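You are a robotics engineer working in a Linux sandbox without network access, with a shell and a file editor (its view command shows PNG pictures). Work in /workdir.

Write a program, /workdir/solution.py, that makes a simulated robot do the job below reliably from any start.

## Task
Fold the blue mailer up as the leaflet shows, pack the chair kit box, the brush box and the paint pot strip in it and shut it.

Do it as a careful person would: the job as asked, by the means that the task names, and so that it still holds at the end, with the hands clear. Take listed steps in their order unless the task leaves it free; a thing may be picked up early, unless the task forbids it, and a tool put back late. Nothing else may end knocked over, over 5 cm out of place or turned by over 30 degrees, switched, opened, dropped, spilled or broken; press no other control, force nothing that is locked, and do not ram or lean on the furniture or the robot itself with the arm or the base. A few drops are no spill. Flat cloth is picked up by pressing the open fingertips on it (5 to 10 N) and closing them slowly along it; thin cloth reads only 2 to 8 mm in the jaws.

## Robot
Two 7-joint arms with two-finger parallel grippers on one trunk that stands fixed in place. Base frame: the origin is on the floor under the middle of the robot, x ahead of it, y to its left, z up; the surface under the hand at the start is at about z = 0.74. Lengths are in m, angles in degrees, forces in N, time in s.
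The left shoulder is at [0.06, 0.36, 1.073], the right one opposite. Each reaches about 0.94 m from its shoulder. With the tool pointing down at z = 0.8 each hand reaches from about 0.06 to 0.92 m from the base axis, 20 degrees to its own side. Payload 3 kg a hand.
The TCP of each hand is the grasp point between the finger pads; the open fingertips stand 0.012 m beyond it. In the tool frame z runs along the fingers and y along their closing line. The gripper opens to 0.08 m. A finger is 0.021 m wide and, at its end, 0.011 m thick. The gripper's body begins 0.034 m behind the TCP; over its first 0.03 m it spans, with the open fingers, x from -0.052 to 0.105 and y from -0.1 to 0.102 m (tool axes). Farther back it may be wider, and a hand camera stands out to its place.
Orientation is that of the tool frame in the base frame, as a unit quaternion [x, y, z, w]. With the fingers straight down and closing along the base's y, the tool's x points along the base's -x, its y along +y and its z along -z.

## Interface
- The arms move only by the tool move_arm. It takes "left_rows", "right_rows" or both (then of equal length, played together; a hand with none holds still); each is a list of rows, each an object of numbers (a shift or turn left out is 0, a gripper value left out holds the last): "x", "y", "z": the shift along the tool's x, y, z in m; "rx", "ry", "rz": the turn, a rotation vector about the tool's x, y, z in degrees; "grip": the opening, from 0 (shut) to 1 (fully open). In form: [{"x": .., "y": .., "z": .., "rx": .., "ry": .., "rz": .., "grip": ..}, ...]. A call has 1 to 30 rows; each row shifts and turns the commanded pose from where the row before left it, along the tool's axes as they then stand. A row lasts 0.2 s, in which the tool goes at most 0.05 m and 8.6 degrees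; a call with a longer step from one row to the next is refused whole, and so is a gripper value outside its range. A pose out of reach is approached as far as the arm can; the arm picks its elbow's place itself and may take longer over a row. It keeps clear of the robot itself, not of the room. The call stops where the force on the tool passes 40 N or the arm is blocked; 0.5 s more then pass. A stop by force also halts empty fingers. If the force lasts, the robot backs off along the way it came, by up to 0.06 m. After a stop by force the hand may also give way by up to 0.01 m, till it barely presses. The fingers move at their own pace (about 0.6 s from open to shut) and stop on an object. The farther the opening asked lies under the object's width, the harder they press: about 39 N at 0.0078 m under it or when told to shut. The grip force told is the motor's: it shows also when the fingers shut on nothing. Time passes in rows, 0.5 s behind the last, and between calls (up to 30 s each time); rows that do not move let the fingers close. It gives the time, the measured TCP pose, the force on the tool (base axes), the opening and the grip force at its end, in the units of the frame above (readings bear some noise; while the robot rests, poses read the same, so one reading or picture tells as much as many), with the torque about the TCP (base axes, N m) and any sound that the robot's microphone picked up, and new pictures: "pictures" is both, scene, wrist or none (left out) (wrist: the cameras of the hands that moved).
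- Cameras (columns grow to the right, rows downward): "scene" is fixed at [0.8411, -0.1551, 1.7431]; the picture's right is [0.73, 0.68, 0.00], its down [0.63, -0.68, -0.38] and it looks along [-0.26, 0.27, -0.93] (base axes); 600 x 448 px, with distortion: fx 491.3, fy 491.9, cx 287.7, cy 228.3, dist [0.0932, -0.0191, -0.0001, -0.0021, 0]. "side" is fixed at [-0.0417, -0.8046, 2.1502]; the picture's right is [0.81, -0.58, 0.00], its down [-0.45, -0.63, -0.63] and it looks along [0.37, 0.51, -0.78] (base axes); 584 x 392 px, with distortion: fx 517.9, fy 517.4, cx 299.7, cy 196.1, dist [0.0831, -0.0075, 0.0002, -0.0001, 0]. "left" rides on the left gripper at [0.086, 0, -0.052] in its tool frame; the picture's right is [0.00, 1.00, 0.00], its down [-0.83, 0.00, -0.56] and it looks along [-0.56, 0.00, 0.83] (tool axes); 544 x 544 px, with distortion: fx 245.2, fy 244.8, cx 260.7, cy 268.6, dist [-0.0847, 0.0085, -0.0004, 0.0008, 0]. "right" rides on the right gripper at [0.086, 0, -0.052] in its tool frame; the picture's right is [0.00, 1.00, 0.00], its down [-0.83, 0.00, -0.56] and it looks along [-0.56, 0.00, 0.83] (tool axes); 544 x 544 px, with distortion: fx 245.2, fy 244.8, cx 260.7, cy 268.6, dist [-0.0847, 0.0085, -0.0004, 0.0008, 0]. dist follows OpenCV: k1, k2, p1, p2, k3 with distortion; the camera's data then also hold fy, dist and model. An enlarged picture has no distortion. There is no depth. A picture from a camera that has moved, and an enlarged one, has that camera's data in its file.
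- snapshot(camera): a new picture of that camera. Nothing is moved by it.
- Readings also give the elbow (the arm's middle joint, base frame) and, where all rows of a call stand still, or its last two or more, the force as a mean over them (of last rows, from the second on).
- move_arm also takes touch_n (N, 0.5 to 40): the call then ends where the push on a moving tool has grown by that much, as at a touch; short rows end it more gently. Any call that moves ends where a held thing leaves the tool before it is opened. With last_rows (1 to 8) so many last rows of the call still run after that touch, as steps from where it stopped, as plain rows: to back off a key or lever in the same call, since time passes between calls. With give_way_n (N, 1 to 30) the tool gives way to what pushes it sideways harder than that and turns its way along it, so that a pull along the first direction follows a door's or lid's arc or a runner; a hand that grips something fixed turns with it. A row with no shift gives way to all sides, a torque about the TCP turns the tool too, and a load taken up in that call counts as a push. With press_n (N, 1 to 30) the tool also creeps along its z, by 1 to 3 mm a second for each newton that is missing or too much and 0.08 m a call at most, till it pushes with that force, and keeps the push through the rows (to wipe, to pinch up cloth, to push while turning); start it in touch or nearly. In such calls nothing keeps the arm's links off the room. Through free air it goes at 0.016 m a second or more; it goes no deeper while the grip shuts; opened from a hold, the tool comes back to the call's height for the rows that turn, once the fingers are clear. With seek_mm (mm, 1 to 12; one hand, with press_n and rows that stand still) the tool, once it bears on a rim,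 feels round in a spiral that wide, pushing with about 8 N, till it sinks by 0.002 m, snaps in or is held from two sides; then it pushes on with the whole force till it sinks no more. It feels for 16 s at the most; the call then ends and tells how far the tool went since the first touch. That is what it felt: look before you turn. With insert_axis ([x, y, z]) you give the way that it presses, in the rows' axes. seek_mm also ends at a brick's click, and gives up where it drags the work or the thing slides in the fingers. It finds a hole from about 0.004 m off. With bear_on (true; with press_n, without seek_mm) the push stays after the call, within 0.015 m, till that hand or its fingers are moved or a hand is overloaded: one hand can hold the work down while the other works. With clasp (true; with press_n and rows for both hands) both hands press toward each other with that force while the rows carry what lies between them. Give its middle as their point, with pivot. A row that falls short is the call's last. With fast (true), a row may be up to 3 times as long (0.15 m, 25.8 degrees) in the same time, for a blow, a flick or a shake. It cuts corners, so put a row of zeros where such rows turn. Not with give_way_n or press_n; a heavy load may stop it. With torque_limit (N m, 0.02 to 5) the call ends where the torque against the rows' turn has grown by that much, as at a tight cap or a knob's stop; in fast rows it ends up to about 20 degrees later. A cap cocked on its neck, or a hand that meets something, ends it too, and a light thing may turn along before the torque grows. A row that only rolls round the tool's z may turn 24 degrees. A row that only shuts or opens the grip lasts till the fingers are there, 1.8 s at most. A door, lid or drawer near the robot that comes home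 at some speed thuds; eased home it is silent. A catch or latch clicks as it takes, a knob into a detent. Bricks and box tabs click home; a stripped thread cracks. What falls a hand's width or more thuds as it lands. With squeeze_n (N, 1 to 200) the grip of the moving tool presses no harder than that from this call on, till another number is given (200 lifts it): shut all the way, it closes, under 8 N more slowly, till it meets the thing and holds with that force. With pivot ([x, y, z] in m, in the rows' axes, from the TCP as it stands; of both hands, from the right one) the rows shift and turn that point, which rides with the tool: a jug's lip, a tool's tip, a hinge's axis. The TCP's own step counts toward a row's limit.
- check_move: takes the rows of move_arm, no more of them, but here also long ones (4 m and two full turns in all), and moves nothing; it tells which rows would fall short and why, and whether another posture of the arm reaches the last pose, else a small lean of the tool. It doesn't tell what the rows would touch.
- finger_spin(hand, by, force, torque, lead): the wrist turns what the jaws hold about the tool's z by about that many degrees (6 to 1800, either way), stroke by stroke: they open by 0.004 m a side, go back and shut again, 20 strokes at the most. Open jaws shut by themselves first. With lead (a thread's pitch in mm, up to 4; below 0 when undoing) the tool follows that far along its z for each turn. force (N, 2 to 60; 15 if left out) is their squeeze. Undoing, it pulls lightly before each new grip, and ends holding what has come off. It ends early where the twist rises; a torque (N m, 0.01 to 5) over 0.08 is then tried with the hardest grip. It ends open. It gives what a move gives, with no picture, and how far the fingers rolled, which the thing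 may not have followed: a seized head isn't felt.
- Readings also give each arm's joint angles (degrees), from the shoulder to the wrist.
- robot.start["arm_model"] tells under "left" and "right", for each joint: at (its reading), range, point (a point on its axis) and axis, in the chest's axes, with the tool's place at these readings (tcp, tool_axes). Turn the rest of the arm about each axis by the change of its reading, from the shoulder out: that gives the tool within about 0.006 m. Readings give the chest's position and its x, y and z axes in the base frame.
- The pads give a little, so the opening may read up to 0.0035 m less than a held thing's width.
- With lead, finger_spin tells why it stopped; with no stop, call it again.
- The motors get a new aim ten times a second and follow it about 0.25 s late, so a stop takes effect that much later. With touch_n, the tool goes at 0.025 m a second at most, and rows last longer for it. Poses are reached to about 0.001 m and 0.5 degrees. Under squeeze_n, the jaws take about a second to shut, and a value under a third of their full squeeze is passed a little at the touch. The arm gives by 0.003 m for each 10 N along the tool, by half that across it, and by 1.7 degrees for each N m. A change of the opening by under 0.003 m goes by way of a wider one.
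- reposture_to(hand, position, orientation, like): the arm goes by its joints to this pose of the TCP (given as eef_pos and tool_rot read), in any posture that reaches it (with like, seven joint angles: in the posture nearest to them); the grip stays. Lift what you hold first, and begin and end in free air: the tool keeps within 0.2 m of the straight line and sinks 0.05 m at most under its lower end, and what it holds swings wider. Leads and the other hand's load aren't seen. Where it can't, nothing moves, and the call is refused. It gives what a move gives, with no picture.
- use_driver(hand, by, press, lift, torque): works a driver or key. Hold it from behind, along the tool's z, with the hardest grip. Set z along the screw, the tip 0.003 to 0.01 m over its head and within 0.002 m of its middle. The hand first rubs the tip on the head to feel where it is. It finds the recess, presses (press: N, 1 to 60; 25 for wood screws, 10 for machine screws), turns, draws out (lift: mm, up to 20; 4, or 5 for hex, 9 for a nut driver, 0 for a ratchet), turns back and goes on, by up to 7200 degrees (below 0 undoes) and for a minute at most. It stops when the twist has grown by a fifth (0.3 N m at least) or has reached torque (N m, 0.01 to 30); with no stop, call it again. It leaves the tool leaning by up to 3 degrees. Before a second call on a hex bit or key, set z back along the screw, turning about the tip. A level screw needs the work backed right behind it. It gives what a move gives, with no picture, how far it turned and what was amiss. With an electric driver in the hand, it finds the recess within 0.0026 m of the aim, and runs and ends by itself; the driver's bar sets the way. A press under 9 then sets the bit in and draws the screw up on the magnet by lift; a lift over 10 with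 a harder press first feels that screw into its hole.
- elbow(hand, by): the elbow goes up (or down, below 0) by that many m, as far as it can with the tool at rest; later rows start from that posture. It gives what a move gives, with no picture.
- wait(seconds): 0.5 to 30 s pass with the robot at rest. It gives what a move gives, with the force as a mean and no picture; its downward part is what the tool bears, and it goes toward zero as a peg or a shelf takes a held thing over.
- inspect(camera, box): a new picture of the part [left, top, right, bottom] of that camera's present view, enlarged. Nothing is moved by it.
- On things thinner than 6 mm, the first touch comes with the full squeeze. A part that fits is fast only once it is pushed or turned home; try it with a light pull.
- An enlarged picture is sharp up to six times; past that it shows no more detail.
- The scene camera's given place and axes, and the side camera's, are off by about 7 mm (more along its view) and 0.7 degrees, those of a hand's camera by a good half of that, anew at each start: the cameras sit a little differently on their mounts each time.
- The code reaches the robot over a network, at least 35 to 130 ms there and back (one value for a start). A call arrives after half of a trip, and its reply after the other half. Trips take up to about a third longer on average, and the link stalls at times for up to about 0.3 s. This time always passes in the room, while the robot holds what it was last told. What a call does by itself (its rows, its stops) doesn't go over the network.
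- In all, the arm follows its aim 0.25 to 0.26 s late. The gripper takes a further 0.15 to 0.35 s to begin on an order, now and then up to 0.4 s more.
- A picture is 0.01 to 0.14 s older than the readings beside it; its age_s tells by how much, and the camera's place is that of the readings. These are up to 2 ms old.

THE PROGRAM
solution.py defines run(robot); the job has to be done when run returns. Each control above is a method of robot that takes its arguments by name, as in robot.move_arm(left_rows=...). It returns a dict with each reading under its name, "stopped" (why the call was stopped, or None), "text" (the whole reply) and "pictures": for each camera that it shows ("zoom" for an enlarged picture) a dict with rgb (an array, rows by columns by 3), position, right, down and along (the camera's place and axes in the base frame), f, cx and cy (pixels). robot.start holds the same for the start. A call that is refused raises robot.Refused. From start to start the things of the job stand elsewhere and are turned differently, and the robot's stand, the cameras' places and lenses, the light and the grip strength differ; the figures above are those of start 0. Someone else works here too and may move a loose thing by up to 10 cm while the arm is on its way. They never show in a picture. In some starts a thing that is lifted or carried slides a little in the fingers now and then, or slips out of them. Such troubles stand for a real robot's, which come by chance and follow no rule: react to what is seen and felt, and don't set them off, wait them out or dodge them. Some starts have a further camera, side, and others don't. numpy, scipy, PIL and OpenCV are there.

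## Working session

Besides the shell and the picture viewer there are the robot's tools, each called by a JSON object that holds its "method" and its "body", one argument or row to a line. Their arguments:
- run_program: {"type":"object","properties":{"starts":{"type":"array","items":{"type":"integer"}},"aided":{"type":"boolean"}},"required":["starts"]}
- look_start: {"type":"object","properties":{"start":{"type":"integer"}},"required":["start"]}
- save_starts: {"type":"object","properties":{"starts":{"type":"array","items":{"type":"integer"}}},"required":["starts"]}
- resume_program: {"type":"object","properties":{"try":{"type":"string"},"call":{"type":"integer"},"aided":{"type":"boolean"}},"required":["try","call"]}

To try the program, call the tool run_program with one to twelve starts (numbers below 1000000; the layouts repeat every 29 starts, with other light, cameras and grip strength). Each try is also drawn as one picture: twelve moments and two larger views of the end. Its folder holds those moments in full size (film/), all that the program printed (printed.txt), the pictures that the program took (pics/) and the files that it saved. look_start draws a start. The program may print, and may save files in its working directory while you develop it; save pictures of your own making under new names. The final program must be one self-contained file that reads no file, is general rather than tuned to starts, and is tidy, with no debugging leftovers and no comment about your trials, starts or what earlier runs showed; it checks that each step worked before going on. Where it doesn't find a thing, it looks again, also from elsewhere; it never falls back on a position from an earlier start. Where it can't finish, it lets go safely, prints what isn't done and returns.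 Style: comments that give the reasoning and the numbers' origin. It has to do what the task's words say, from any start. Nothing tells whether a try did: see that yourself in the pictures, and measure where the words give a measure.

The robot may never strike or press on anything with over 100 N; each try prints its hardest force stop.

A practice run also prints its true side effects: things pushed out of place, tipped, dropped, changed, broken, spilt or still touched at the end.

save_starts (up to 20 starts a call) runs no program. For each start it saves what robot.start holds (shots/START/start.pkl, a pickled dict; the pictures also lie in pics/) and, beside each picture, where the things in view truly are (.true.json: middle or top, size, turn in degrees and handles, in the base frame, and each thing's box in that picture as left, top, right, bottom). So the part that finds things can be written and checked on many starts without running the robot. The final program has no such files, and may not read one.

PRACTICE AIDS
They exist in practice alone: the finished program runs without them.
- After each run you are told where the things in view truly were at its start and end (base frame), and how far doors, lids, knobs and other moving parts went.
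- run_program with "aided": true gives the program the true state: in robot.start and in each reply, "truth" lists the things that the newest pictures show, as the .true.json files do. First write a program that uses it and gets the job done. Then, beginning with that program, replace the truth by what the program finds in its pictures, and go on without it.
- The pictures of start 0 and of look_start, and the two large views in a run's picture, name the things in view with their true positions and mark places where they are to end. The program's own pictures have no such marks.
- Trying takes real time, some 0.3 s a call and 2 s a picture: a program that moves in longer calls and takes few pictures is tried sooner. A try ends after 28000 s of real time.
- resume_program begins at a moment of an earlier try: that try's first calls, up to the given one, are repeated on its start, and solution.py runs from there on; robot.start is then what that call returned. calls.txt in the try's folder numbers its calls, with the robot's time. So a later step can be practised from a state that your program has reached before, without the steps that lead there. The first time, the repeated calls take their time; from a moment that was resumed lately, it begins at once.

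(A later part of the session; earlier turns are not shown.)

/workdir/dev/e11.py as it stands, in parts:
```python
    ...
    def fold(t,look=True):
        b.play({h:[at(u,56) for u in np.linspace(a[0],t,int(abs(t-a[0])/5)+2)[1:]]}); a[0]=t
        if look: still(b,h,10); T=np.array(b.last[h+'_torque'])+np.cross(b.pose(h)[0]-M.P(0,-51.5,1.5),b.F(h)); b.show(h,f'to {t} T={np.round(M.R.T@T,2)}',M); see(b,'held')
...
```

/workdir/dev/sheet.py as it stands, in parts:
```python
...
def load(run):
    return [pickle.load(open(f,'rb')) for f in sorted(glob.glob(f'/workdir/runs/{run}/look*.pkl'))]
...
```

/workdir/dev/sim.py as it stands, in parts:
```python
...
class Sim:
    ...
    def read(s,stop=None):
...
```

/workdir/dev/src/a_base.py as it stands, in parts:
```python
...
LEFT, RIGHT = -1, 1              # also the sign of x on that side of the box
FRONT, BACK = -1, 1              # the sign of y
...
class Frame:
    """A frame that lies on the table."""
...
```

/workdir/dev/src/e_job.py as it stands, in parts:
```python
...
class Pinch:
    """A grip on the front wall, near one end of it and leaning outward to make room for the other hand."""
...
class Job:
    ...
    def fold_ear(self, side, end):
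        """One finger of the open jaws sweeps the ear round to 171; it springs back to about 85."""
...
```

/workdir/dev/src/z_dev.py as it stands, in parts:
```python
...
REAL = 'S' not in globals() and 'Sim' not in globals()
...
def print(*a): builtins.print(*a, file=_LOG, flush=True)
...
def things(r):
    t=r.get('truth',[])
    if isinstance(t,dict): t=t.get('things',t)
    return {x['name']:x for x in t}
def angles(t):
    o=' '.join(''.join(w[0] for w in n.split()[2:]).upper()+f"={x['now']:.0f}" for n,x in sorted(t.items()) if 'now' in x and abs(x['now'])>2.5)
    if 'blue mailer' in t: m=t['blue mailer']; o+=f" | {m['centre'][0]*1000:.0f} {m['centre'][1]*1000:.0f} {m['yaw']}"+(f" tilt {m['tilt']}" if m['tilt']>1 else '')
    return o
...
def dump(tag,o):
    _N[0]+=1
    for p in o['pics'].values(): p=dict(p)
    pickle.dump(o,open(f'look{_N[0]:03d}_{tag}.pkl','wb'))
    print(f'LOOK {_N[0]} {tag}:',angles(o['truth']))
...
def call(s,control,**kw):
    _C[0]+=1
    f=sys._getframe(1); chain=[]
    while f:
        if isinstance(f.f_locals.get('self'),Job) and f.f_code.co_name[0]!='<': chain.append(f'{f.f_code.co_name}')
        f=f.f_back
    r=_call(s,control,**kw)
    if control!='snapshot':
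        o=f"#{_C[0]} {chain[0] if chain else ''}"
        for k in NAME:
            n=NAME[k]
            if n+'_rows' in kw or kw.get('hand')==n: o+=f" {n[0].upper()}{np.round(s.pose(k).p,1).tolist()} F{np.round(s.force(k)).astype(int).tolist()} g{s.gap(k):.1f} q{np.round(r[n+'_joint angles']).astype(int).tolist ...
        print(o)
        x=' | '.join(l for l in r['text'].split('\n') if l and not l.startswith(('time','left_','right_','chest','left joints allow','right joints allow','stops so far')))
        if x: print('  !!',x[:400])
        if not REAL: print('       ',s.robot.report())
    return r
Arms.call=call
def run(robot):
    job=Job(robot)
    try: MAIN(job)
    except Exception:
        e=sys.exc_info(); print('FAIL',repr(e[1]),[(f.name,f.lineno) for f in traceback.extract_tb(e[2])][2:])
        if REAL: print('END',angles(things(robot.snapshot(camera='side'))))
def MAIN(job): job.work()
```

```bash
cd /workdir; for k in 25 6 27 8 20; do echo == $k; grep -v '^#' runs/060_start$k/log.txt | grep -v 'survey\|calib' | cut -c1-200 | tail -40; done
```

```text
== 25
LOOK 4 hover:  | 596 73 -99.0
LOOK 5 blank:  | 536 129 -91.0
LOOK 6 box: BW=50 FW=78 | 546 127 -91.0
LOOK 7 box: BW=62 FW=78 L=-46 | 547 127 -91.0
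LOOK 8 box: FW=83 LFE=-8 RFE=-8 | 548 128 -91.0
LOOK 9 box: BW=62 FW=90 LFE=-8 L=-52 RBE=64 RFE=84 | 548 129 -91.0
LOOK 10 box: LFE=-7 RBE=64 RFE=84 RIW=16 ROW=44 RWT=34 | 547 131 -91.0
LOOK 11 box: BW=83 FW=82 LFE=-7 L=-23 RBE=63 TF=83 | 529 136 -91.0
  !! stopped in row 16 (right hand): the force on the tool passed its limit at 40 N (the readings are from after the stop); the commanded pose is now the measured one
FAIL Trouble('stopped in row 16 (right hand): the force on the tool passed its limit at 40 N (the readings are from after the stop); the commanded pose is now the measured one') [('work', 1046), ('loc
END BW=90 FW=83 LLW=-3 L=-35 RBE=87 RFE=96 RIW=5 ROW=54 RWT=105 TF=88 | 531 149 -92.0 tilt 2
== 6
LOOK 4 hover:  | 583 299 -120.0
LOOK 5 blank:  | 487 300 -91.0
LOOK 6 box: BW=50 FW=79 | 545 301 -90.0
LOOK 7 box: BW=62 FW=79 L=-46 | 546 301 -90.0
LOOK 8 box: FW=82 LFE=-8 RFE=-8 | 547 302 -89.0
LOOK 9 box: BW=50 FW=90 LFE=-8 RBE=80 RFE=84 | 548 302 -89.0
LOOK 10 box: LFE=-8 RBE=80 RFE=84 RIW=15 ROW=43 RWT=34 | 548 192 -90.0
LOOK 11 box: BW=91 FW=82 LFE=-8 L=-30 RBE=86 RIW=15 TF=81 | 539 190 -90.0
  !! stopped in row 22 (right hand): the force on the tool passed its limit at 40 N (the readings are from after the stop); the commanded pose is now the measured one
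FAIL Trouble('stopped in row 22 (right hand): the force on the tool passed its limit at 40 N (the readings are from after the stop); the commanded pose is now the measured one') [('work', 1046), ('loc
END BW=91 L=-31 RBE=86 RFE=84 RIW=30 ROW=36 RWT=74 TF=82 | 539 191 -90.0
== 27
  !! stopped in row 8 (left hand): the force on the tool passed its limit at 40 N (the readings are from after the stop); the commanded pose is now the measured one
FAIL Trouble('stopped in row 8 (left hand): the force on the tool passed its limit at 40 N (the readings are from after the stop); the commanded pose is now the measured one') [('work', 1035), ('bring
END  | 773 189 72.0
== 8
LOOK 4 hover:  | 461 179 -105.0
LOOK 5 blank:  | 438 180 -91.0
  !! right hand out of reach, approached as far as the arm can: row 8 (row 8: the arm would meet the other arm; short by 0.009 m and 0.0 degrees)
FAIL Trouble('a pose was out of reach') [('work', 1037), ('raise_walls', 731), ('go', 211), ('together', 205)]
END BW=16 FW=33 L=13 | 449 179 -91.0 tilt 30
== 20
LOOK 4 hover:  | 672 232 160.0
LOOK 5 blank:  | 619 224 -170.0
LOOK 6 hover:  | 619 224 -170.0
LOOK 7 blank:  | 534 129 -92.0
LOOK 8 box: BW=50 FW=78 | 547 128 -92.0
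LOOK 9 box: BW=62 FW=78 L=-43 | 546 129 -92.0
LOOK 10 box: FW=83 LFE=-8 RFE=-8 | 547 129 -92.0
  !! stopped in row 13 (right hand): the force on the tool passed its limit at 40 N (the readings are from after the stop); the commanded pose is now the measured one
FAIL Trouble('stopped in row 13 (right hand): the force on the tool passed its limit at 40 N (the readings are from after the stop); the commanded pose is now the measured one') [('work', 1043), ('fol
END BW=58 FW=90 LFE=-8 | 547 130 -92.0
```

```bash
cd /workdir; for k in 25 6; do echo == $k; grep '^#' runs/060_start$k/log.txt | grep -A30 'fold_ear R' | grep -v 'raise_side\|bear_down\|slide_to' | cut -c1-140; done; echo == 8; grep '^#' runs/060_start8/log.txt | tail -5| cut -c1-140; echo == 27;  grep '^#' runs/060_start27/log.txt | tail -2| cut -c1-140; grep -n "^def ear" -A26 dev/ch.py | cut -c1-200
```

```text
== 25
#88 fold_ear R[196.0,107.3,34.9] F[0,0,-1] g44.2 q[7,44,18,106,15,25,7]
#89 fold_ear R[149.3,90.9,36.7] F[1,3,2] g43.9 q[12,45,17,105,15,24,12]
#90 fold_ear R[137.6,52.2,105.3] F[0,0,1] g43.7 q[13,33,19,114,16,26,15]
#91 fold_ear R[195.9,-76.4,44.2] F[0,-1,0] g43.7 q[5,28,30,140,32,6,0]
#92 fold_ear R[148.1,-61.3,44.9] F[0,-1,1] g43.7 q[14,31,24,133,29,8,6]
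#93 fold_ear R[137.9,-25.3,96.8] F[0,0,0] g43.7 q[17,26,20,128,26,18,11]
#94 fold_ears R[178.4,-24.9,177.9] F[0,0,-1] g43.7 q[12,12,20,133,28,28,10]
#95 look R[138.8,-20.9,295.0] F[1,0,0] g79.9 q[12,2,23,127,11,37,-34]
#106 let_go L[-59.9,-58.9,57.2] F[0,0,2] g3.0 q[19,19,1,141,85,26,-153]
#107 let_go L[-59.5,-59.3,57.2] F[0,0,0] g32.0 q[19,19,1,141,85,26,-153]
#108 let_go L[-139.6,-20.5,295.0] F[0,0,0] g32.0 q[10,-13,-2,142,20,44,-70]
#109 look L[-140.3,-22.4,295.1] F[0,0,0] g80.0 q[9,-14,-2,142,20,44,-70] R[139.7,-22.2,296.3] F[1,0,1] g79.6 q[13,2,23,127,12,37,-35]
#112 take_tuck L[-170.3,179.6,167.6] F[0,1,0] g80.0 q[-13,54,-1,82,80,100,81]
#113 take_tuck L[-58.6,212.0,116.6] F[0,1,0] g80.0 q[-5,63,2,73,85,92,82]
#114 take_tuck L[-58.4,212.3,117.1] F[0,0,0] g2.2 q[-5,63,2,73,85,92,82]
#115 swing L[-61.0,51.5,185.4] F[-1,2,2] g2.2 q[-8,33,4,118,84,91,-22]
#116 lock_first_side R[140.2,-21.8,295.2] F[0,0,-1] g79.6 q[13,2,23,127,11,36,-34]
#118 roll_side R[93.9,-3.5,83.3] F[17,-4,17] g54.7 q[11,34,28,119,79,20,-40]
#119 roll_side R[78.1,-1.1,81.4] F[0,0,4] g43.0 q[43,32,-1,116,36,23,11]
== 6
#92 fold_ear R[194.9,107.3,34.4] F[0,0,0] g43.5 q[24,58,15,80,8,33,24]
#93 fold_ear R[148.0,90.6,36.2] F[1,0,-1] g43.7 q[29,60,14,75,7,34,29]
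#94 fold_ear R[139.0,50.3,106.6] F[1,0,0] g43.3 q[30,48,15,87,8,34,32]
#95 fold_ear R[193.4,-75.5,43.6] F[0,1,0] g43.3 q[28,39,20,118,13,12,28]
#96 fold_ear R[148.7,-61.6,45.0] F[0,0,-1] g43.3 q[33,43,17,109,12,16,32]
#97 fold_ear R[138.0,-23.9,98.2] F[-1,0,1] g43.6 q[33,40,15,102,11,25,33]
#98 fold_ears R[177.7,-23.7,177.3] F[0,0,0] g43.6 q[28,28,17,110,13,31,31]
#99 look R[141.1,-22.2,295.9] F[0,0,0] g79.8 q[26,22,23,101,-6,42,-14]
#116 let_go L[-58.7,-58.7,58.8] F[0,1,6] g2.9 q[-54,35,58,151,20,4,-114]
#117 let_go L[-58.5,-58.8,58.9] F[0,0,0] g31.8 q[-54,35,58,151,20,4,-114]
#118 let_go L[-141.0,-20.7,292.7] F[0,1,1] g31.8 q[-133,20,133,143,1,44,-62]
#119 look L[-140.6,-20.6,295.2] F[0,1,0] g79.9 q[-134,21,134,143,0,43,-62] R[140.2,-22.1,295.4] F[-1,0,0] g80.0 q[19,8,22,119,5,38,-26]
#122 take_tuck L[-172.8,185.2,150.0] F[0,-1,0] g79.9 q[-164,-83,117,72,134,138,91]
#123 take_tuck L[-61.3,225.5,95.5] F[0,1,-1] g79.9 q[-159,-84,126,67,136,122,97]
#124 take_tuck L[-61.2,225.6,95.8] F[-1,0,0] g2.2 q[-159,-84,126,67,136,122,97]
#125 swing L[-59.3,51.5,185.6] F[0,0,2] g2.2 q[-128,-76,107,120,136,148,-6]
#126 lock_first_side R[140.3,-21.4,295.7] F[-1,0,0] g80.0 q[19,8,22,119,5,38,-26]
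#128 roll_side R[133.1,-3.3,69.6] F[0,-1,2] g56.3 q[10,39,31,115,71,16,-35]
== 8
#39 pin L[-66.6,203.1,18.5] F[-1,-2,6] g0.0 q[40,56,-43,98,67,75,24]
#40 pin L[-66.7,203.2,18.1] F[1,-10,25] g0.0 q[40,56,-42,98,67,75,24]
#41 pin L[-66.7,203.1,18.1] F[-1,-3,23] g0.0 q[40,56,-42,99,67,75,23]
#42 pin L[-66.7,203.0,18.1] F[2,-1,24] g0.0 q[40,56,-42,99,67,75,23]
#43 raise_walls R[62.4,-61.1,119.1] F[6,-10,4] g3.3 q[34,24,27,125,-72,39,29]
== 27
#13 drag L[0.1,46.9,14.9] F[1,2,5] g79.9 q[16,50,-5,91,6,39,9]
#14 drag L[-46.1,50.7,15.0] F[-1,0,0] g80.0 q[20,49,-4,93,5,38,13]
198:def ear(b,M,h,e,st,B=(90,90),top=171,zmin=38,rho=33,t=20,p=0,g=44):
199-    R=work(M,h,t,p)
200-    def on(x,y,z): return face(M,h,x,e*y,z,R,g/2+5.5)
201-    def at(a,up=0):
202-        c,s=cs(a); C,S=cs(np.interp(a,(90,top),B)); d=np.interp(a,(50,95),(57,28)); n=rho*s-1.5*c
203-        u=unit([s,c*S]); k=5.5*abs(u[0])+10.5*abs(u[1])
204-        return on(85+rho*c+1.5*s+k*u[0],51.5+d*C-n*S+k*u[1],max(zmin,1.5+28*S+(n if a>90 else 0)*C)+up)
205-    y=51.5+64*cs(B[0])[0]+26
206-    b.go(h,on(165,y,130)+(g/80,),on(165,y,zmin+4)); b.go(h,on(120,y,zmin+4),at(0),step=0.012)
207-    b.play({h:[at(a) for a in np.linspace(10,top,17)]}); b.show(h,'ear',M); st('ear held')
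208-    b.play({h:[at(a) for a in np.arange(top-15,60,-15)]}); b.go(h,at(66,55),step=0.025); st('ear')
209-def tipped(y,z,f):
210-    c,s=cs(f); return 51.5-(51.5-y)*c+z*s,(51.5-y)*s+z*c
211-def raise_side(b,M,h,st,F=30,kappa=0,t=50):
212-    o=OTHER[h]; R=lean(M,90-90*SIDE[h],t)
213-    def on(x,y,z): return tip(M.P(SIDE[h]*x,y,z),R,np.array([0.0105,0,0.012]))
214-    def lift(a,f,r=108):
215-        y,z=tipped(np.interp(a,(30,70),(-27,-1)),r*cs(a)[1],f); return on(88+r*cs(a)[0],y-11,z)
216-    holder=lambda f: hold(M,o,90+kappa*f,*tipped(-51.5,1.0,f))
217-    p=on(202,tipped(-27,0,F)[0]-11,19)[0]
218-    b.go(h,(p-0.1*R[:,2]+0.03*Z,R,0),(p-0.06*R[:,2],R))
219-    b.play({o:[holder(f) for f in np.linspace(0,F,8)]}); b.go(h,(p,R),step=0.012); st('under')
220-    b.play({h:b.line(b.cmd[h],lift(0,F,112),n=3)+[lift(a,F) for a in np.linspace(5,30,6)]}); st('ramp')
221-    K=list(zip(np.linspace(33,55,8),np.linspace(F*.9,0,8)))
222-    b.play({h:[lift(a,f) for a,f in K],o:[holder(f) for a,f in K]}); lean_on(b,M,o); st('lowered')
223-    b.play({h:[lift(a,0,104) for a in np.linspace(61,97,7)]}); st('upright')
224-    b.go(h,on(60,-12,94),on(50,-12,80),step=0.008); st('over')
```

```bash
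cd /workdir; echo == 8; grep '^#' runs/060_start8/log.txt | sed -E 's/ F\[[^]]*\] g[0-9.-]+//g; s/\.[0-9]//g' | awk 'NR>2' | grep -v '#1[45678] \|#3[01] \|#4[012] ' | cut -c1-150; echo == 6;  grep '^#' runs/060_start6/log.txt | sed -E 's/ F\[[^]]*\] g[0-9.-]+//g; s/\.[0-9]//g' | grep ' L\[' | tail -17 | head -12| cut -c1-150; grep -n "def ik" -A42 dev/sim.py | cut -c1-170
```

```text
== 8
#7 work L[385,224,240] q[16,-34,9,170,10,30,-9] R[517,29,292] q[12,10,27,114,4,52,-58]
#10 turn_wrists L[-153,-75,141] q[-5,-8,8,162,2,26,-15] R[154,76,143] q[18,21,22,122,-13,39,-26]
#11 carry L[-153,-75,53] q[-4,11,5,160,-6,9,-9] R[156,73,52] q[22,32,18,122,-19,28,-21]
#19 carry L[-116,-128,12] q[6,18,0,168,0,-5,6] R[128,72,13] q[23,40,18,115,-25,28,-31]
#20 carry L[-153,-73,35] q[4,10,0,171,0,-2,5] R[151,73,37] q[20,38,20,116,-23,31,-33]
#21 carry L[-167,-89,141] q[132,44,-111,172,62,47,-38] R[169,88,140] q[14,25,25,118,-16,40,-40]
#22 look_at_blank L[-104,-39,266] q[142,54,-131,162,54,64,-78] R[104,-39,266] q[21,0,32,132,-1,37,3]
#25 raise_walls L[-239,-18,231] q[109,26,-129,151,46,69,-53]
#26 pin L[-51,9,39] q[66,36,-54,138,73,64,13]
#27 pin L[-49,7,24] q[64,38,-51,138,75,63,11]
#28 pin L[-49,7,18] q[62,38,-49,138,75,62,11]
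#29 pin L[-49,7,18] q[60,37,-47,138,74,61,11]
#32 raise_walls R[59,-118,8] q[47,39,22,122,-94,50,58]
#33 raise_walls R[62,-93,5] q[46,40,21,121,-95,48,56]
#34 raise_walls R[62,-83,49] q[39,33,23,124,-85,41,44]
#35 raise_walls R[62,-83,49] q[40,33,23,123,-85,41,44]
#36 raise_walls L[-48,4,70] q[66,26,-54,142,65,59,19]
#37 pin L[-70,203,42] q[41,53,-44,99,66,77,24]
#38 pin L[-67,203,22] q[40,55,-43,99,67,76,24]
#39 pin L[-66,203,18] q[40,56,-43,98,67,75,24]
#43 raise_walls R[62,-61,119] q[34,24,27,125,-72,39,29]
== 6
#101 slide_to L[-59,-51,58] q[2,19,-8,141,58,39,-146]
#102 slide_to L[-58,-51,58] q[-4,21,-12,137,51,44,-150]
#103 bear_down L[-58,-51,58] q[-4,21,-12,137,51,44,-150]
#105 raise_side L[-59,-37,107] q[-4,15,-13,137,45,49,-143]
#107 raise_side L[-58,-51,59] q[-6,21,-11,137,51,45,-151] R[165,-22,88] q[25,49,29,96,74,16,60]
#108 bear_down L[-58,-51,58] q[-5,21,-11,137,51,44,-151]
#113 slide_to L[-58,-51,58] q[-5,21,-11,138,51,44,-150]
#114 slide_to L[-60,-50,59] q[-49,31,53,147,20,14,-110]
#115 bear_down L[-59,-51,58] q[-49,32,53,147,20,14,-110]
#116 let_go L[-58,-58,58] q[-54,35,58,151,20,4,-114]
#117 let_go L[-58,-58,58] q[-54,35,58,151,20,4,-114]
#118 let_go L[-141,-20,292] q[-133,20,133,143,1,44,-62]
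35:    def ik(s,p,R,q=None,n=12):
36-        q=(s.q if q is None else q).copy(); mid=s.rng.mean(1); half=(s.rng[:,1]-s.rng[:,0])/2
37-        for k in range(n):
38-            p1,R1,P,A=s.fk(q); e=np.r_[p-p1,0.3*cv2.Rodrigues(R@R1.T)[0].ravel()]
39-            J=np.vstack([np.cross(A,p1-P).T,0.3*A.T]); Ji=J.T@np.linalg.inv(J@J.T+1e-4*np.eye(6))
40-            u=(q-mid)/half; g=-0.3*u**7-0.02*np.array([q[0],0,q[2],0,q[4],0,0])
41-            dq=Ji@e+(k<n-3)*(np.eye(7)-np.linalg.pinv(J)@J)@g
42-            q=np.clip(q+dq*min(1,0.3/np.abs(dq).max()),s.rng[:,0],s.rng[:,1])
43-        p1,R1,_,_=s.fk(q); return q,np.linalg.norm(p1-p)+0.2*np.linalg.norm(cv2.Rodrigues(R@R1.T)[0])
44-    def balls(s,q):
45-        p,R,P,A=s.fk(q); out=[]; A[4]*=np.sign(A[4]@(P[4]-P[3]))
46-        def cap(a,b,r): out.extend([(*(a+(b-a)*t),r) for t in np.linspace(0,1,4)])
47-        cap(P[3]-0.06*A[3],P[3]+0.06*A[3],0.06); cap(P[4]-0.31*A[4],P[4]-0.21*A[4],0.06)
48-        cap(P[4]-0.2*A[4]-0.05*A[5],P[4]-0.075*A[5],0.04); cap(P[5]-0.07*A[5],P[5]+0.01*A[5],0.052)
49-        w=p-0.207*R[:,2]; cap(w-0.045*R[:,2],w+0.08*R[:,2],0.045); cap(P[5],w,0.05)
50-        cap(p+R@[0,-0.075,-0.062],p+R@[0,0.075,-0.062],0.036); cap(p+R@[0.05,0,-0.075],p+R@[0.09,0,-0.06],0.025)
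51-        return np.array(out)
52-class Sim:
53-    class Refused(Exception): pass
54-    def __init__(s,edge=0.452,c=(0.458,0.1),yaw=-90,start=25,mu=0.4,kc=0.145,weak=0.85,board=(0.6,-0.33,0),items=False,exc=1):
55-        s.meshes={}; s.shape={}; s.edge=edge; s.kc=kc; s.weak=weak; s.My={}; s.e=np.full(len(PAN),20.)
56-        def geom(name,v,extra=''):
57-            v=np.array(v,float)/1000; lo,hi=v.min(0),v.max(0); s.shape[name]=v
58-            if len(v)==8 and (np.isclose(v,lo)|np.isclose(v,hi)).all(): s.shape[name]=v-(lo+hi)/2; return f'<geom name="{name}" type="box" pos="{V((lo+hi)/2)}" size="{
59-            s.meshes[name]=v; return f'<geom name="{name}" type="mesh" mesh="{name}" {extra}/>'
60-        def panel(n,org):
61-            if n=='base': h=(0,0); poly=rect(-88.2,88.2,-51.5,51.5); x=f'<body name="base" pos="{c[0]} {c[1]} 0.7415" euler="0 0 {yaw}"><freejoint/>'
62-            else:
63-                _,h,d,L,poly=PAN[n]; k=kc*L/170/0.35*(s.weak if 'wall top' in n else s.weak*1.05 if 'inner' in n else 1); s.My[n]=k*0.35
64-                x=f'<body name="{n}" pos="{V((np.r_[h,0]-np.r_[org,0])/1000)}"><joint name="{n}" axis="{d[1]} {-d[0]} 0" stiffness="{k}" damping="{k*0.01}" frictionlos
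65-            if n=='base':
66-                x+=geom(n,boxv(-79.3,79.3,-51.5,51.5,-1.5,1.5),'density="270"')
67-                for k,g in enumerate((-1,1)):
68-                    x+=geom(f'base{k}',boxv(*sorted((83.8*g,88.2*g)),-51.5,51.5,-1.5,1.5),'density="270"')
69-                    for j,e in enumerate((-1,1)): x+=geom(f'base{k}{j}',boxv(*sorted((79.3*g,83.8*g)),*sorted((11*e,51.5*e)),-1.5,1.5),'density="270"')
70-            else: x+=geom(n,[(a-h[0],b-h[1],z) for a,b in poly for z in(-1.5,1.5)],'density="270"')
71-            if 'inner' in n: x+=geom(n.split()[0]+' tab',boxv(*sorted((64*d[0],67.8*d[0])),-9,9,-1.4,1.4),'density="270"')
72-            return x+''.join(panel(k,h) for k,v in PAN.items() if v[0]==n)+'</body>'
73-        body=panel('base',None)+geom('table',boxv(edge*1e3,edge*1e3+700,-600,700,705,740)); eq=''; act=''
74-        Rb=Rot.from_euler('z',board[2],degrees=True)
75-        body+=geom('board',Rb.apply(boxv(-75,75,-125,125,740,752))+[board[0]*1e3,board[1]*1e3,0])
76-        for (n,d),o in zip(ITEMS.items(),(-85,0,75)):
77-            body+=f'<body name="{n}" pos="{V(Rb.apply([0,o/1e3,0.76])+[board[0],board[1],0])}" euler="0 0 {board[2]}">'+'<freejoint/>'*items+geom(n,boxv(-d[0]/2,d[0]/2
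```

```bash
cd /workdir; sed -n 78,175p dev/sim.py | cut -c1-210; cat dev/rs.py | cut -c1-200
```

```text
        st=pickle.load(open(f'/workdir/shots/{start}/start.pkl','rb')); s.arm={h:Arm(st['arm_model'][h]) for h in('left','right')}; s.cmd={}
        for h in('left','right'):
            p=np.array(st[h+'_eef_pos']); H=h[0].upper(); s.cmd[h]=(p,np.diag([-1.,1,-1]))
            body+=f'<body name="m{h}" mocap="true" pos="{V(p)}" quat="0 0 1 0"/><body name="w{h}" pos="{V(p)}" quat="0 0 1 0" gravcomp="1"><freejoint/><inertial pos="0 0 0" mass="20" diaginertia=".3 .3 .3"/><bo
            for i,a in enumerate(np.eye(3)): body+=f'<joint name="{h}s{i}" type="slide" axis="{V(a)}" stiffness="{(6667,6667,3333)[i]}" damping="100"/>'
            for i,a in enumerate(np.eye(3)): body+=f'<joint name="{h}r{i}" axis="{V(a)}" stiffness="33.7" damping=".6"/>'
            body+=geom(H+'body',boxv(-31,31,-100,100,-100,-35))+geom(H+'cyl',cylv(51,-160,-43))+geom(H+'cam',boxv(81,102,-12,12,-72,-49))
            for g in(1,-1):
                f=H+('+' if g>0 else '-')
                body+=f'<body name="{f}" gravcomp="1"><inertial pos="0 0 0" mass=".1" diaginertia="1e-4 1e-4 1e-4"/><joint name="{f}" type="slide" axis="0 {g} 0" range="0 .04" damping="30" armature="1" solrefli
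                body+=geom(f+'tip',boxv(-10.5,10.5,0,11*g,-7,12),'condim="4"')+geom(f+'shank',np.r_[boxv(-10.5,10.5,1*g,13*g,-7,-7),boxv(-10.5,10.5,6*g,26*g,-34,-34)])+'</body>'
            body+='</body></body>'
            eq+=f'<weld body1="w{h}" body2="m{h}" solref=".01 1" solimp=".999 .9999 .001"/><joint joint1="{H}+" joint2="{H}-" solref=".005 1" solimp=".999 .9999 .001"/>'
            act+=f'<position name="{h}" joint="{H}+" kp="20000" forcerange="-78 78"/>'
        for n,g in(('left',-1),('right',1)): eq+=f'<connect name="{n}" site1="tab{n}" site2="slot{n}" active="false" solref=".01 1"/>'
        for n,g in(('left',-1),('right',1)):
            body=body.replace(f'<geom name="{n} inner wall"',f'<site name="tab{n}" pos="{g*0.0668} 0 0"/><geom name="{n} inner wall"').replace('<geom name="base"',f'<site name="slot{n}" pos="{g*0.0813} 0 0.0003
        ex=''.join(f'<exclude body1="{a}" body2="{n} {e} ear"/>' for n in('left','right') for e in('front','back') for a in('base',n+' outer wall')[:exc])+''.join(f'<exclude body1="{H}+" body2="{H}-"/>' for H i
        xml=f'''<mujoco><option timestep=".0025" integrator="implicitfast" cone="elliptic" impratio="20" tolerance="1e-6" jacobian="sparse"/><default><geom friction="{mu} .002 0" solref=".005 1" solimp=".98 .99
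        <asset>{''.join(f'<mesh name="{n}" vertex="{V(v)}"/>' for n,v in s.meshes.items())}</asset><worldbody>{body}</worldbody><contact>{ex}</contact><equality>{eq}</equality><actuator>{act}</actuator></mujoco
        s.m=mujoco.MjModel.from_xml_string(xml); s.d=mujoco.MjData(s.m); m,d=s.m,s.d
        s.adr=np.array([m.joint(n).qposadr[0] for n in PAN]); s.jid=np.array([m.joint(n).id for n in PAN]); s.M=np.array([s.My[n] for n in PAN]); s.gn=[m.geom(i).name for i in range(m.ngeom)]
        for H in'LR':
            for g in'+-': d.joint(H+g).qpos=0.04
        d.ctrl[:]=0.04; s.grip={h:1. for h in s.cmd}; s.bear={}; s.sq={h:26 for h in s.cmd}; s.frames=[]; s.touch={}; s.notes={}; s.sound=[]; s.rec=None; s.pk=0
        s.faces={}
        for i,n in enumerate(s.gn):
            v=m.mesh_vert[m.mesh_vertadr[m.geom_dataid[i]]:][:m.mesh_vertnum[m.geom_dataid[i]]].astype(float) if n in s.meshes else s.shape[n]; hl=ConvexHull(v); F={}
            for t,e in zip(hl.simplices,hl.equations): F.setdefault(tuple(np.round(e[:3],2)+0.),set()).update(t)
            s.faces[n]=[]
            for e,t in F.items():
                P=v[list(t)]; u=P[0]-P.mean(0); w=np.cross(e,u); s.faces[n].append((np.array(e),P[np.argsort(np.arctan2((P-P.mean(0))@w,(P-P.mean(0))@u))]))
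        s.run(0.2); s.start=s.read()
    def save(s,f): pickle.dump(dict(d=copy.copy(s.d),sp=s.m.qpos_spring.copy(),o={k:getattr(s,k) for k in('cmd','grip','bear','sq','arm','e')}),open(f,'wb'))
    def load(s,f):
        k=pickle.load(open(f,'rb')); s.d=k['d']; s.m.qpos_spring[:]=k['sp']; s.__dict__.update(k['o']); mujoco.mj_forward(s.m,s.d); s.start=s.read()
    def preset(s,c,yaw,**A):
        '''A: initials=(angle, largest past fold)'''
        s.d.qpos[:7]=[*c,0.7416,np.cos(np.radians(yaw/2)),0,0,np.sin(np.radians(yaw/2))]
        for i,n in enumerate(PAN):
            k=''.join(w[0] for w in n.split()).upper()
            if k in A:
                th,mx=A[k]; s.e[i]=max(20,(0.5 if mx>0 else 0.6)*abs(mx)+4); s.d.qpos[s.adr[i]]=np.radians(th); s.m.qpos_spring[s.adr[i]]=np.radians(mx-np.sign(mx)*s.e[i])
        mujoco.mj_forward(s.m,s.d); s.run(0.5); s.start=s.read()
    def pose(s,n): b=s.d.body(n); return b.xpos.copy(),b.xmat.reshape(3,3).copy()
    def force(s,h):
        a=s.m.joint(h+'s0').qposadr[0]; q=s.d.qpos[a:a+6]; R=s.pose(h)[1]; return R@(q[:3]*(6667,6667,3333)),R@q[3:]*33.7
    def tick(s,tgt):
        m,d=s.m,s.d
        for i,h in enumerate(('left','right')):
            p,R=tgt[h]; d.mocap_pos[i]=p; mujoco.mju_mat2Quat(d.mocap_quat[i],np.ascontiguousarray(R).ravel())
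            now=d.joint(h[0].upper()+'+').qpos[0]; want=max(s.grip[h]*0.04 if s.grip[h]>0.01 else -1,now-s.sq[h]/1e4)
            d.ctrl[i]+=np.clip(want-d.ctrl[i],-0.00067,0.00067)
        th=np.degrees(d.qpos[s.adr]); r=np.degrees(m.qpos_spring[s.adr])
        s.e=np.maximum(s.e,np.where(th>0,0.5,0.6)*abs(th)+4); m.qpos_spring[s.adr]=np.radians(np.clip(r,th-s.e,th+s.e)); m.jnt_stiffness[s.jid]=s.M/np.radians(s.e)
        mujoco.mj_step(m,d,nstep=4)
    def watch(s):
        f=np.zeros(6); o={}
        for i in range(s.d.ncon):
            c=s.d.contact[i]; a,b=sorted((s.gn[c.geom1],s.gn[c.geom2]))
            if b in('table','board') and a[0] not in'LR' or a in('table','board'): continue
            mujoco.mj_contactForce(s.m,s.d,i,f); o[a,b]=o.get((a,b),0)+f[0]
        for k,v in o.items():
            if v>0.3: s.touch[k]=max(s.touch.get(k,0),v)
    def run(s,T,to=None,press=None):
        a=dict(s.cmd); to=to or {}; n=int(round(T/0.01)); off={h:np.zeros(3) for h in a}
        w={h:cv2.Rodrigues(a[h][1].T@to[h][1])[0].ravel() for h in to}; pr={**s.bear,**(press or {})}
        for k in range(1,n+1):
            for h,(N,ax) in pr.items():
                u=s.cmd[h][1]@ax; f=-s.force(h)[0]@u; off[h]=off[h]+u*0.01*(max(0.016,0.002*N) if f<0.3 else np.clip(0.0015*(N-f),-0.03,0.03))
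            for h in a: s.cmd[h]=(a[h][0]+off[h]+(to[h][0]-a[h][0])*k/n,a[h][1]@cv2.Rodrigues(w[h]*k/n)[0]) if h in to else (a[h][0]+off[h],a[h][1])
            s.tick(s.cmd)
            if k%5==0: s.watch()
            for h in to:
                F=s.force(h)[0]; s.pk=max(s.pk,np.linalg.norm(F))
                if np.linalg.norm(F)>40: return 'the force passed its limit '+h
                if s.tn and np.linalg.norm(F-s.F0[h])>s.tn: return 'as much as was asked'
    def reach(s):
        for h,A in s.arm.items():
            A.q,e=A.ik(*s.cmd[h],n=6); mg=np.degrees(np.minimum(A.q-A.rng[:,0],A.rng[:,1]-A.q))
            if e>0.003: s.notes['REACH '+h]=max(s.notes.get('REACH '+h,0),round(e*1000))
            if mg.min()<6: s.notes[f'lim {h} j{mg.argmin()+1}']=round(np.degrees(A.q[mg.argmin()]))
        a,b=[A.balls(A.q) for A in s.arm.values()]
        g=(np.linalg.norm(a[:,None,:3]-b[None,:,:3],axis=2)-a[:,None,3]-b[None,:,3]).min()
        if g<0.07: s.notes['armgap']=min(s.notes.get('armgap',99),round(g*1000))
        for h,k in(('left',a),('right',b)):
            z=(k[:,2]-k[:,3]-0.74)[(k[:,0]+k[:,3]>s.edge)|(k[:,0]-k[:,3]<0.2)]
            if len(z) and z.min()<0.04: s.notes['low '+h]=min(s.notes.get('low '+h,99),round(z.min()*1000))
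    def move_arm(s,left_rows=None,right_rows=None,touch_n=None,press_n=None,bear_on=False,insert_axis=(0,0,1),squeeze_n=None,pictures=None,fast=False):
        rows={h:r for h,r in(('left',left_rows),('right',right_rows)) if r}; stop=None; s.tn=touch_n; s.F0={h:s.force(h)[0] for h in rows}; s.sound=[]
        for h in rows:
            s.bear.pop(h,None)
            if squeeze_n: s.sq[h]=min(26,squeeze_n)
        pr={h:(press_n,np.array(insert_axis,float)) for h in rows} if press_n else None
        for i in range(len(list(rows.values())[0])):
            to={}; T=0.2
            for h,rs in rows.items():
                r=rs[i]; p,R=s.cmd[h]; dv=np.array([r.get(k,0) for k in'xyz']); w=np.array([r.get('r'+k,0) for k in'xyz'])
import sys,time,builtins; sys.path.insert(0,'/workdir/dev')
from sim import *
import re
exec(open('/workdir/dev/lib.py').read()); exec(open('/workdir/dev/ch.py').read())
def print(*a): builtins.print(re.sub(r' [A-Z]+=-?[012]\b','',' '.join(map(str,a))))
def st(tag):
    see(b,tag); print('      ',S.report()); S.shot(str(tag))
def begin(load=None,**kw):
    global S,b
    S=Sim(**kw)
    if load: S.load(f'/workdir/tmp/{load}.pkl')
    b=Bot(S); b.cmd=dict(S.cmd)

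def arm(h): return Arm(pickle.load(open('/workdir/shots/25/start.pkl','rb'))['arm_model'][h])
def scan(h,poses,seeds=10,seed=0):
    """best worst-case joint margin along a pose sequence"""
    A=arm(h); rng=np.random.default_rng(seed); best=(-999,None,None)
    for k in range(seeds):
        q=np.radians([20,20,10,120,rng.uniform(-130,130),60,rng.uniform(-180,100)]); q,e=A.ik(*poses[0],q=q,n=40)
        if e>0.002 or abs(q[2])>2: continue
        worst=999; Q=[]; low=9
        for p in poses:
            q,e=A.ik(*p,q=q,n=14); Q.append(np.round(np.degrees(q)).astype(int)); k=A.balls(q); low=min(low,(k[:,2]-k[:,3]).min()-0.74)
            worst=min(worst,-e*1000 if e>0.002 else np.degrees(np.minimum(q-A.rng[:,0],A.rng[:,1]-q)).min())
        if worst>best[0]: best=(round(worst),Q,round(low*1000))
    return best
try: exec(sys.stdin.read())
except RuntimeError as e: st('FAIL'); S.sheet(3)
```

```bash
cd /workdir; python3 - <<'E'
def sub(f,a,b):
    s=open(f).read(); assert s.count(a)==1,(f,a,s.count(a)); open(f,'w').write(s.replace(a,b))
D='dev/src/z_dev.py'
sub(D,"    _C[0]+=1\n    f=sys","    if REAL and _J: _ST[_C[0]]=pickle.dumps(enc(_J[0])); pickle.dump((_C[0],_ST[_C[0]]),_SF); _SF.flush()\n    _C[0]+=1\n    f=sys")
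sub(D,"def run(robot):\n    job=Job(robot)\n","""_J=[]; _ST={}; _SF=open('states.pkl','wb') if REAL else None
SKIP=('robot','reading','views','T','distances')
def enc(o,top=None):
    if type(o).__name__ in('Job','Arms','Eyes','Pose','Frame','Pinch','Card'):
        return ('__o',type(o).__name__,{k:enc(v) for k,v in o.__dict__.items() if k not in SKIP and not(k=='arms' and type(o).__name__!='Job')})
    if isinstance(o,dict): return {k:enc(v) for k,v in o.items()}
    if type(o) in(list,tuple): return type(o)(enc(v) for v in o)
    return o
def dec(o,into=None):
    if type(o) is tuple and len(o)==3 and isinstance(o[0],str) and o[0]=='__o':
        n=into if into is not None else object.__new__(globals()[o[1]])
        for k,v in o[2].items(): setattr(n,k,dec(v,getattr(n,k,None) if k in('arms','eyes') else None))
        return n
    if isinstance(o,dict): return {k:dec(v) for k,v in o.items()}
    if type(o) in(list,tuple): return type(o)(dec(v) for v in o)
    return o
def restore(job,run,n):
    f=open(f'/workdir/runs/{run}/states.pkl','rb')
    while True:
        k,b=pickle.load(f)
        if k==n: dec(pickle.loads(b),job); _C[0]=n; return
def see(job,tag='',cam='side'):
    r=job.arms.call('snapshot',camera=cam); print('SEE',tag,angles(things(r)))
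def run(robot):
    job=Job(robot); _J.append(job)
""")
open('dev/src/m.py','w').write('''
def MAIN(job):
    a=job.arms; a.frame=Frame(548,128,-91); job.pinch=Pinch(LEFT); job.fold.update({'back wall':62,'lid':-46,'front wall':90})
    go=a.go
    def slow(side,*poses,**k):
        if len(poses)<20: return go(side,*poses,**k)
        for i,j in ((0,4),(4,8),(8,10),(10,12),(12,14),(14,17),(17,99)):
            go(side,*poses[i:j],**k); see(job,j); see(job,j,'right')
    a.go=slow
    job.fold_ear(RIGHT,BACK)
''')
E
dev/build truth m.py; grep '^#8[5-8]' runs/060_start25/log.txt
```

```text
#85 hold L[-58.7,-57.2,58.8] F[0,1,0] g3.0 q[21,19,-1,141,82,27,-150]
#86 hold L[-58.5,-52.3,58.7] F[0,-1,0] g3.0 q[22,20,-3,139,72,32,-138]
#87 bear_down L[-58.7,-51.5,58.6] F[0,-3,10] g3.0 q[21,20,-3,139,71,32,-138]
#88 fold_ear R[196.0,107.3,34.9] F[0,0,-1] g44.2 q[7,44,18,106,15,25,7]
```

{"method": "resume_program", "body": {
  "try": "060_start25",
  "call": 87,
  "aided": true
}}

```text
start 25: the program ran to its end; ended at 161 s after 1 calls; force stops 0; side effects: mailer front is still touched; picture: runs/061_start25/film.png
truly, at the start (base frame, m): blue mailer middle [0.596, 0.073, 0.741], turned -99.0 degrees; chair kit box middle [0.525, -0.408, 0.76], turned -6.0 degrees; blue mailer inside top [0.6, 0.073, 0.743], turned -99.0 degrees; brush box middle [0.534, -0.324, 0.76], turned -6.0 degrees; paint pot strip middle [0.542, -0.249, 0.76], turned -6.0 degrees; blue mailer left back ear middle [0.694, 0.167, 0.741], turned to 0.0 degrees (shut 90.0, open 0.0); blue mailer left outer wall middle [0.614, 0.194, 0.741], turned to -0.0 degrees (shut 90.0, open 0.0); blue mailer back wall middle [0.68, 0.061, 0.741], turned to -0.0 degrees (shut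 90.0, open 0.0); blue mailer left wall top middle [0.619, 0.231, 0.741], turned to -0.0 degrees (shut 90.0, open 0.0); blue mailer left front ear middle [0.529, 0.192, 0.741], turned to -0.0 degrees (shut 90.0, open 0.0); blue mailer left inner wall middle [0.625, 0.266, 0.741], turned to -0.0 degrees (shut 90.0, open 0.0); blue mailer left lid wing middle [0.777, 0.149, 0.741], turned to 0.0 degrees (shut 90.0, open 0.0); blue mailer front wall middle [0.512, 0.086, 0.741], turned to 0.0 degrees (shut 90.0, open 0.0); blue mailer lid middle [0.762, 0.048, 0.741], turned to -0.0 degrees (shut 90.0, open 0.0); blue mailer right back ear middle [0.662, -0.045, 0.741], turned to 0.0 degrees (shut 90.0, open 0.0); blue mailer right outer wall middle [0.578, -0.047, 0.741], turned to -0.0 degrees (shut 90.0, open 0.0)
truly, at the end (base frame, m): blue mailer middle [0.547, 0.127, 0.742], turned -91.0 degrees; chair kit box middle [0.525, -0.408, 0.76], turned -6.0 degrees; blue mailer inside top [0.551, 0.127, 0.743], turned -91.0 degrees; brush box middle [0.534, -0.324, 0.76], turned -6.0 degrees; paint pot strip middle [0.542, -0.249, 0.76], turned -6.0 degrees; blue mailer left front ear middle [0.495, 0.235, 0.774], turned to -7.8 degrees (shut 90.0, open 0.0); blue mailer front wall middle [0.496, 0.128, 0.775], turned to 90.4 degrees (shut 90.0, open 0.0); blue mailer left outer wall middle [0.55, 0.249, 0.742], turned to 0.0 degrees (shut 90.0, open 0.0); blue mailer left wall top middle [0.551, 0.286, 0.742], turned to 1.2 degrees (shut 90.0, open 0.0); blue mailer left back ear middle [0.618, 0.233, 0.769], turned to -1.3 degrees (shut 90.0, open 0.0); blue mailer back wall middle [0.616, 0.125, 0.771], turned to 59.8 degrees (shut 90.0, open 0.0); blue mailer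 left inner wall middle [0.551, 0.322, 0.742], turned to -0.0 degrees (shut 90.0, open 0.0); blue mailer right front ear middle [0.491, 0.02, 0.774], turned to -7.8 degrees (shut 90.0, open 0.0); blue mailer left lid wing middle [0.683, 0.226, 0.809], turned to -0.1 degrees (shut 90.0, open 0.0); blue mailer lid middle [0.682, 0.124, 0.809], turned to -48.5 degrees (shut 90.0, open 0.0); blue mailer right outer wall middle [0.545, 0.005, 0.742], turned to 0.1 degrees (shut 90.0, open 0.0)
truly, parts that move: blue mailer left back ear turns from 90 (shut) to 0 (open) degrees: 0 at the start, -1.8 to 0.1 on the way, -1.3 at the end; blue mailer left outer wall turns from 90 (shut) to 0 (open) degrees: -0 at the start, -0.1 to 0.3 on the way, 0 at the end; blue mailer back wall turns from 90 (shut) to 0 (open) degrees: -0 at the start, -0 to 136.9 on the way, 59.8 at the end; blue mailer left wall top turns from 90 (shut) to 0 (open) degrees: -0 at the start, -0 to 1.3 on the way, 1.2 at the end; blue mailer left front ear turns from 90 (shut) to 0 (open) degrees: -0 at the start, -23.1 to 0.4 on the way, -7.8 at the end; blue mailer left inner wall turns from 90 (shut) to 0 (open) degrees: -0 at the start, -0 to -0 on the way, -0 at the end; blue mailer left lid wing turns from 90 (shut) to 0 (open) degrees: 0 at the start, -0.1 to 0.5 on the way, -0.1 at the end; blue mailer front wall turns from 90 (shut) to 0 (open) degrees: 0 at the start, -16 to 147.7 on the way, 90.4 at the end
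```

```bash
cd /workdir; dev/lg 1 150; ls $(ls -d runs/* | tail -1)/pics | grep png | tr '\n' ' '
```

```text
/workdir/runs/061_start25
FAIL AttributeError("Can't get local object 'MAIN.<locals>.slow'") [('fold_ear', 806), ('slow', 1150), ('go', 211), ('together', 194), ('call', 1097)]
END BW=60 FW=90 LFE=-8 L=-48 RFE=-8 | 547 127 -91.0
111_side.png 
```

```bash
cd /workdir; sed -i "s/if k not in SKIP and not/if k not in SKIP and not callable(v) and not/" dev/src/z_dev.py; dev/build truth m.py
```

```text
(no output)
```

{"method": "resume_program", "body": {
  "try": "060_start25",
  "call": 87,
  "aided": true
}}

```text
start 25: the program ran to its end; ended at 177 s after 23 calls; force stops 0; side effects: mailer front is still touched; picture: runs/062_start25/film.png
truly, at the start (base frame, m): blue mailer middle [0.596, 0.073, 0.741], turned -99.0 degrees; chair kit box middle [0.525, -0.408, 0.76], turned -6.0 degrees; blue mailer inside top [0.6, 0.073, 0.743], turned -99.0 degrees; brush box middle [0.534, -0.324, 0.76], turned -6.0 degrees; paint pot strip middle [0.542, -0.249, 0.76], turned -6.0 degrees; blue mailer left back ear middle [0.694, 0.167, 0.741], turned to 0.0 degrees (shut 90.0, open 0.0); blue mailer left outer wall middle [0.614, 0.194, 0.741], turned to -0.0 degrees (shut 90.0, open 0.0); blue mailer back wall middle [0.68, 0.061, 0.741], turned to -0.0 degrees (shut 90.0, open 0.0); blue mailer left wall top middle [0.619, 0.231, 0.741], turned to -0.0 degrees (shut 90.0, open 0.0); blue mailer left front ear middle [0.529, 0.192, 0.741], turned to -0.0 degrees (shut 90.0, open 0.0); blue mailer left inner wall middle [0.625, 0.266, 0.741], turned to -0.0 degrees (shut 90.0, open 0.0); blue mailer left lid wing middle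 [0.777, 0.149, 0.741], turned to 0.0 degrees (shut 90.0, open 0.0); blue mailer front wall middle [0.512, 0.086, 0.741], turned to 0.0 degrees (shut 90.0, open 0.0); blue mailer lid middle [0.762, 0.048, 0.741], turned to -0.0 degrees (shut 90.0, open 0.0); blue mailer right back ear middle [0.662, -0.045, 0.741], turned to 0.0 degrees (shut 90.0, open 0.0); blue mailer right outer wall middle [0.578, -0.047, 0.741], turned to -0.0 degrees (shut 90.0, open 0.0)
truly, at the end (base frame, m): blue mailer middle [0.549, 0.129, 0.741], turned -91.0 degrees; chair kit box middle [0.525, -0.408, 0.76], turned -6.0 degrees; blue mailer inside top [0.553, 0.129, 0.743], turned -91.0 degrees; brush box middle [0.534, -0.324, 0.76], turned -6.0 degrees; paint pot strip middle [0.542, -0.249, 0.76], turned -6.0 degrees; blue mailer left front ear middle [0.496, 0.237, 0.774], turned to -7.8 degrees (shut 90.0, open 0.0); blue mailer front wall middle [0.498, 0.13, 0.775], turned to 90.3 degrees (shut 90.0, open 0.0); blue mailer right back ear middle [0.606, 0.042, 0.78], turned to 84.5 degrees (shut 90.0, open 0.0); blue mailer left outer wall middle [0.55, 0.251, 0.742], turned to 0.1 degrees (shut 90.0, open 0.0); blue mailer right wall top middle [0.548, -0.029, 0.742], turned to 0.1 degrees (shut 90.0, open 0.0); blue mailer right outer wall middle [0.548, 0.007, 0.742], turned to 0.1 degrees (shut 90.0, open 0.0); blue mailer right lid wing middle [0.696, 0.027, 0.785], turned to -1.5 degrees (shut 90.0, open 0.0); blue mailer left wall top middle [0.551, 0.288, 0.742], turned to 1.2 degrees (shut 90.0, open 0.0); blue mailer right inner wall middle [0.548, -0.065, 0.742], turned to 0.1 degrees (shut 90.0, open 0.0); blue mailer right front ear middle [0.494, 0.023, 0.774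], turned to -7.8 degrees (shut 90.0, open 0.0); blue mailer left back ear middle [0.625, 0.236, 0.764], turned to -1.2 degrees (shut 90.0, open 0.0)
truly, parts that move: blue mailer left back ear turns from 90 (shut) to 0 (open) degrees: 0 at the start, -1.3 to 0 on the way, -1.2 at the end; blue mailer left outer wall turns from 90 (shut) to 0 (open) degrees: -0 at the start, -0 to 0.2 on the way, 0.1 at the end; blue mailer back wall turns from 90 (shut) to 0 (open) degrees: -0 at the start, -0 to 86.9 on the way, 45.3 at the end; blue mailer left wall top turns from 90 (shut) to 0 (open) degrees: -0 at the start, -0 to 1.2 on the way, 1.2 at the end; blue mailer left front ear turns from 90 (shut) to 0 (open) degrees: -0 at the start, -7.8 to -0 on the way, -7.8 at the end; blue mailer left inner wall turns from 90 (shut) to 0 (open) degrees: -0 at the start, -0 to -0 on the way, -0 at the end; blue mailer left lid wing turns from 90 (shut) to 0 (open) degrees: 0 at the start, -0.1 to 0 on the way, -0.1 at the end; blue mailer front wall turns from 90 (shut) to 0 (open) degrees: 0 at the start, 0 to 91.4 on the way, 90.3 at the end
```

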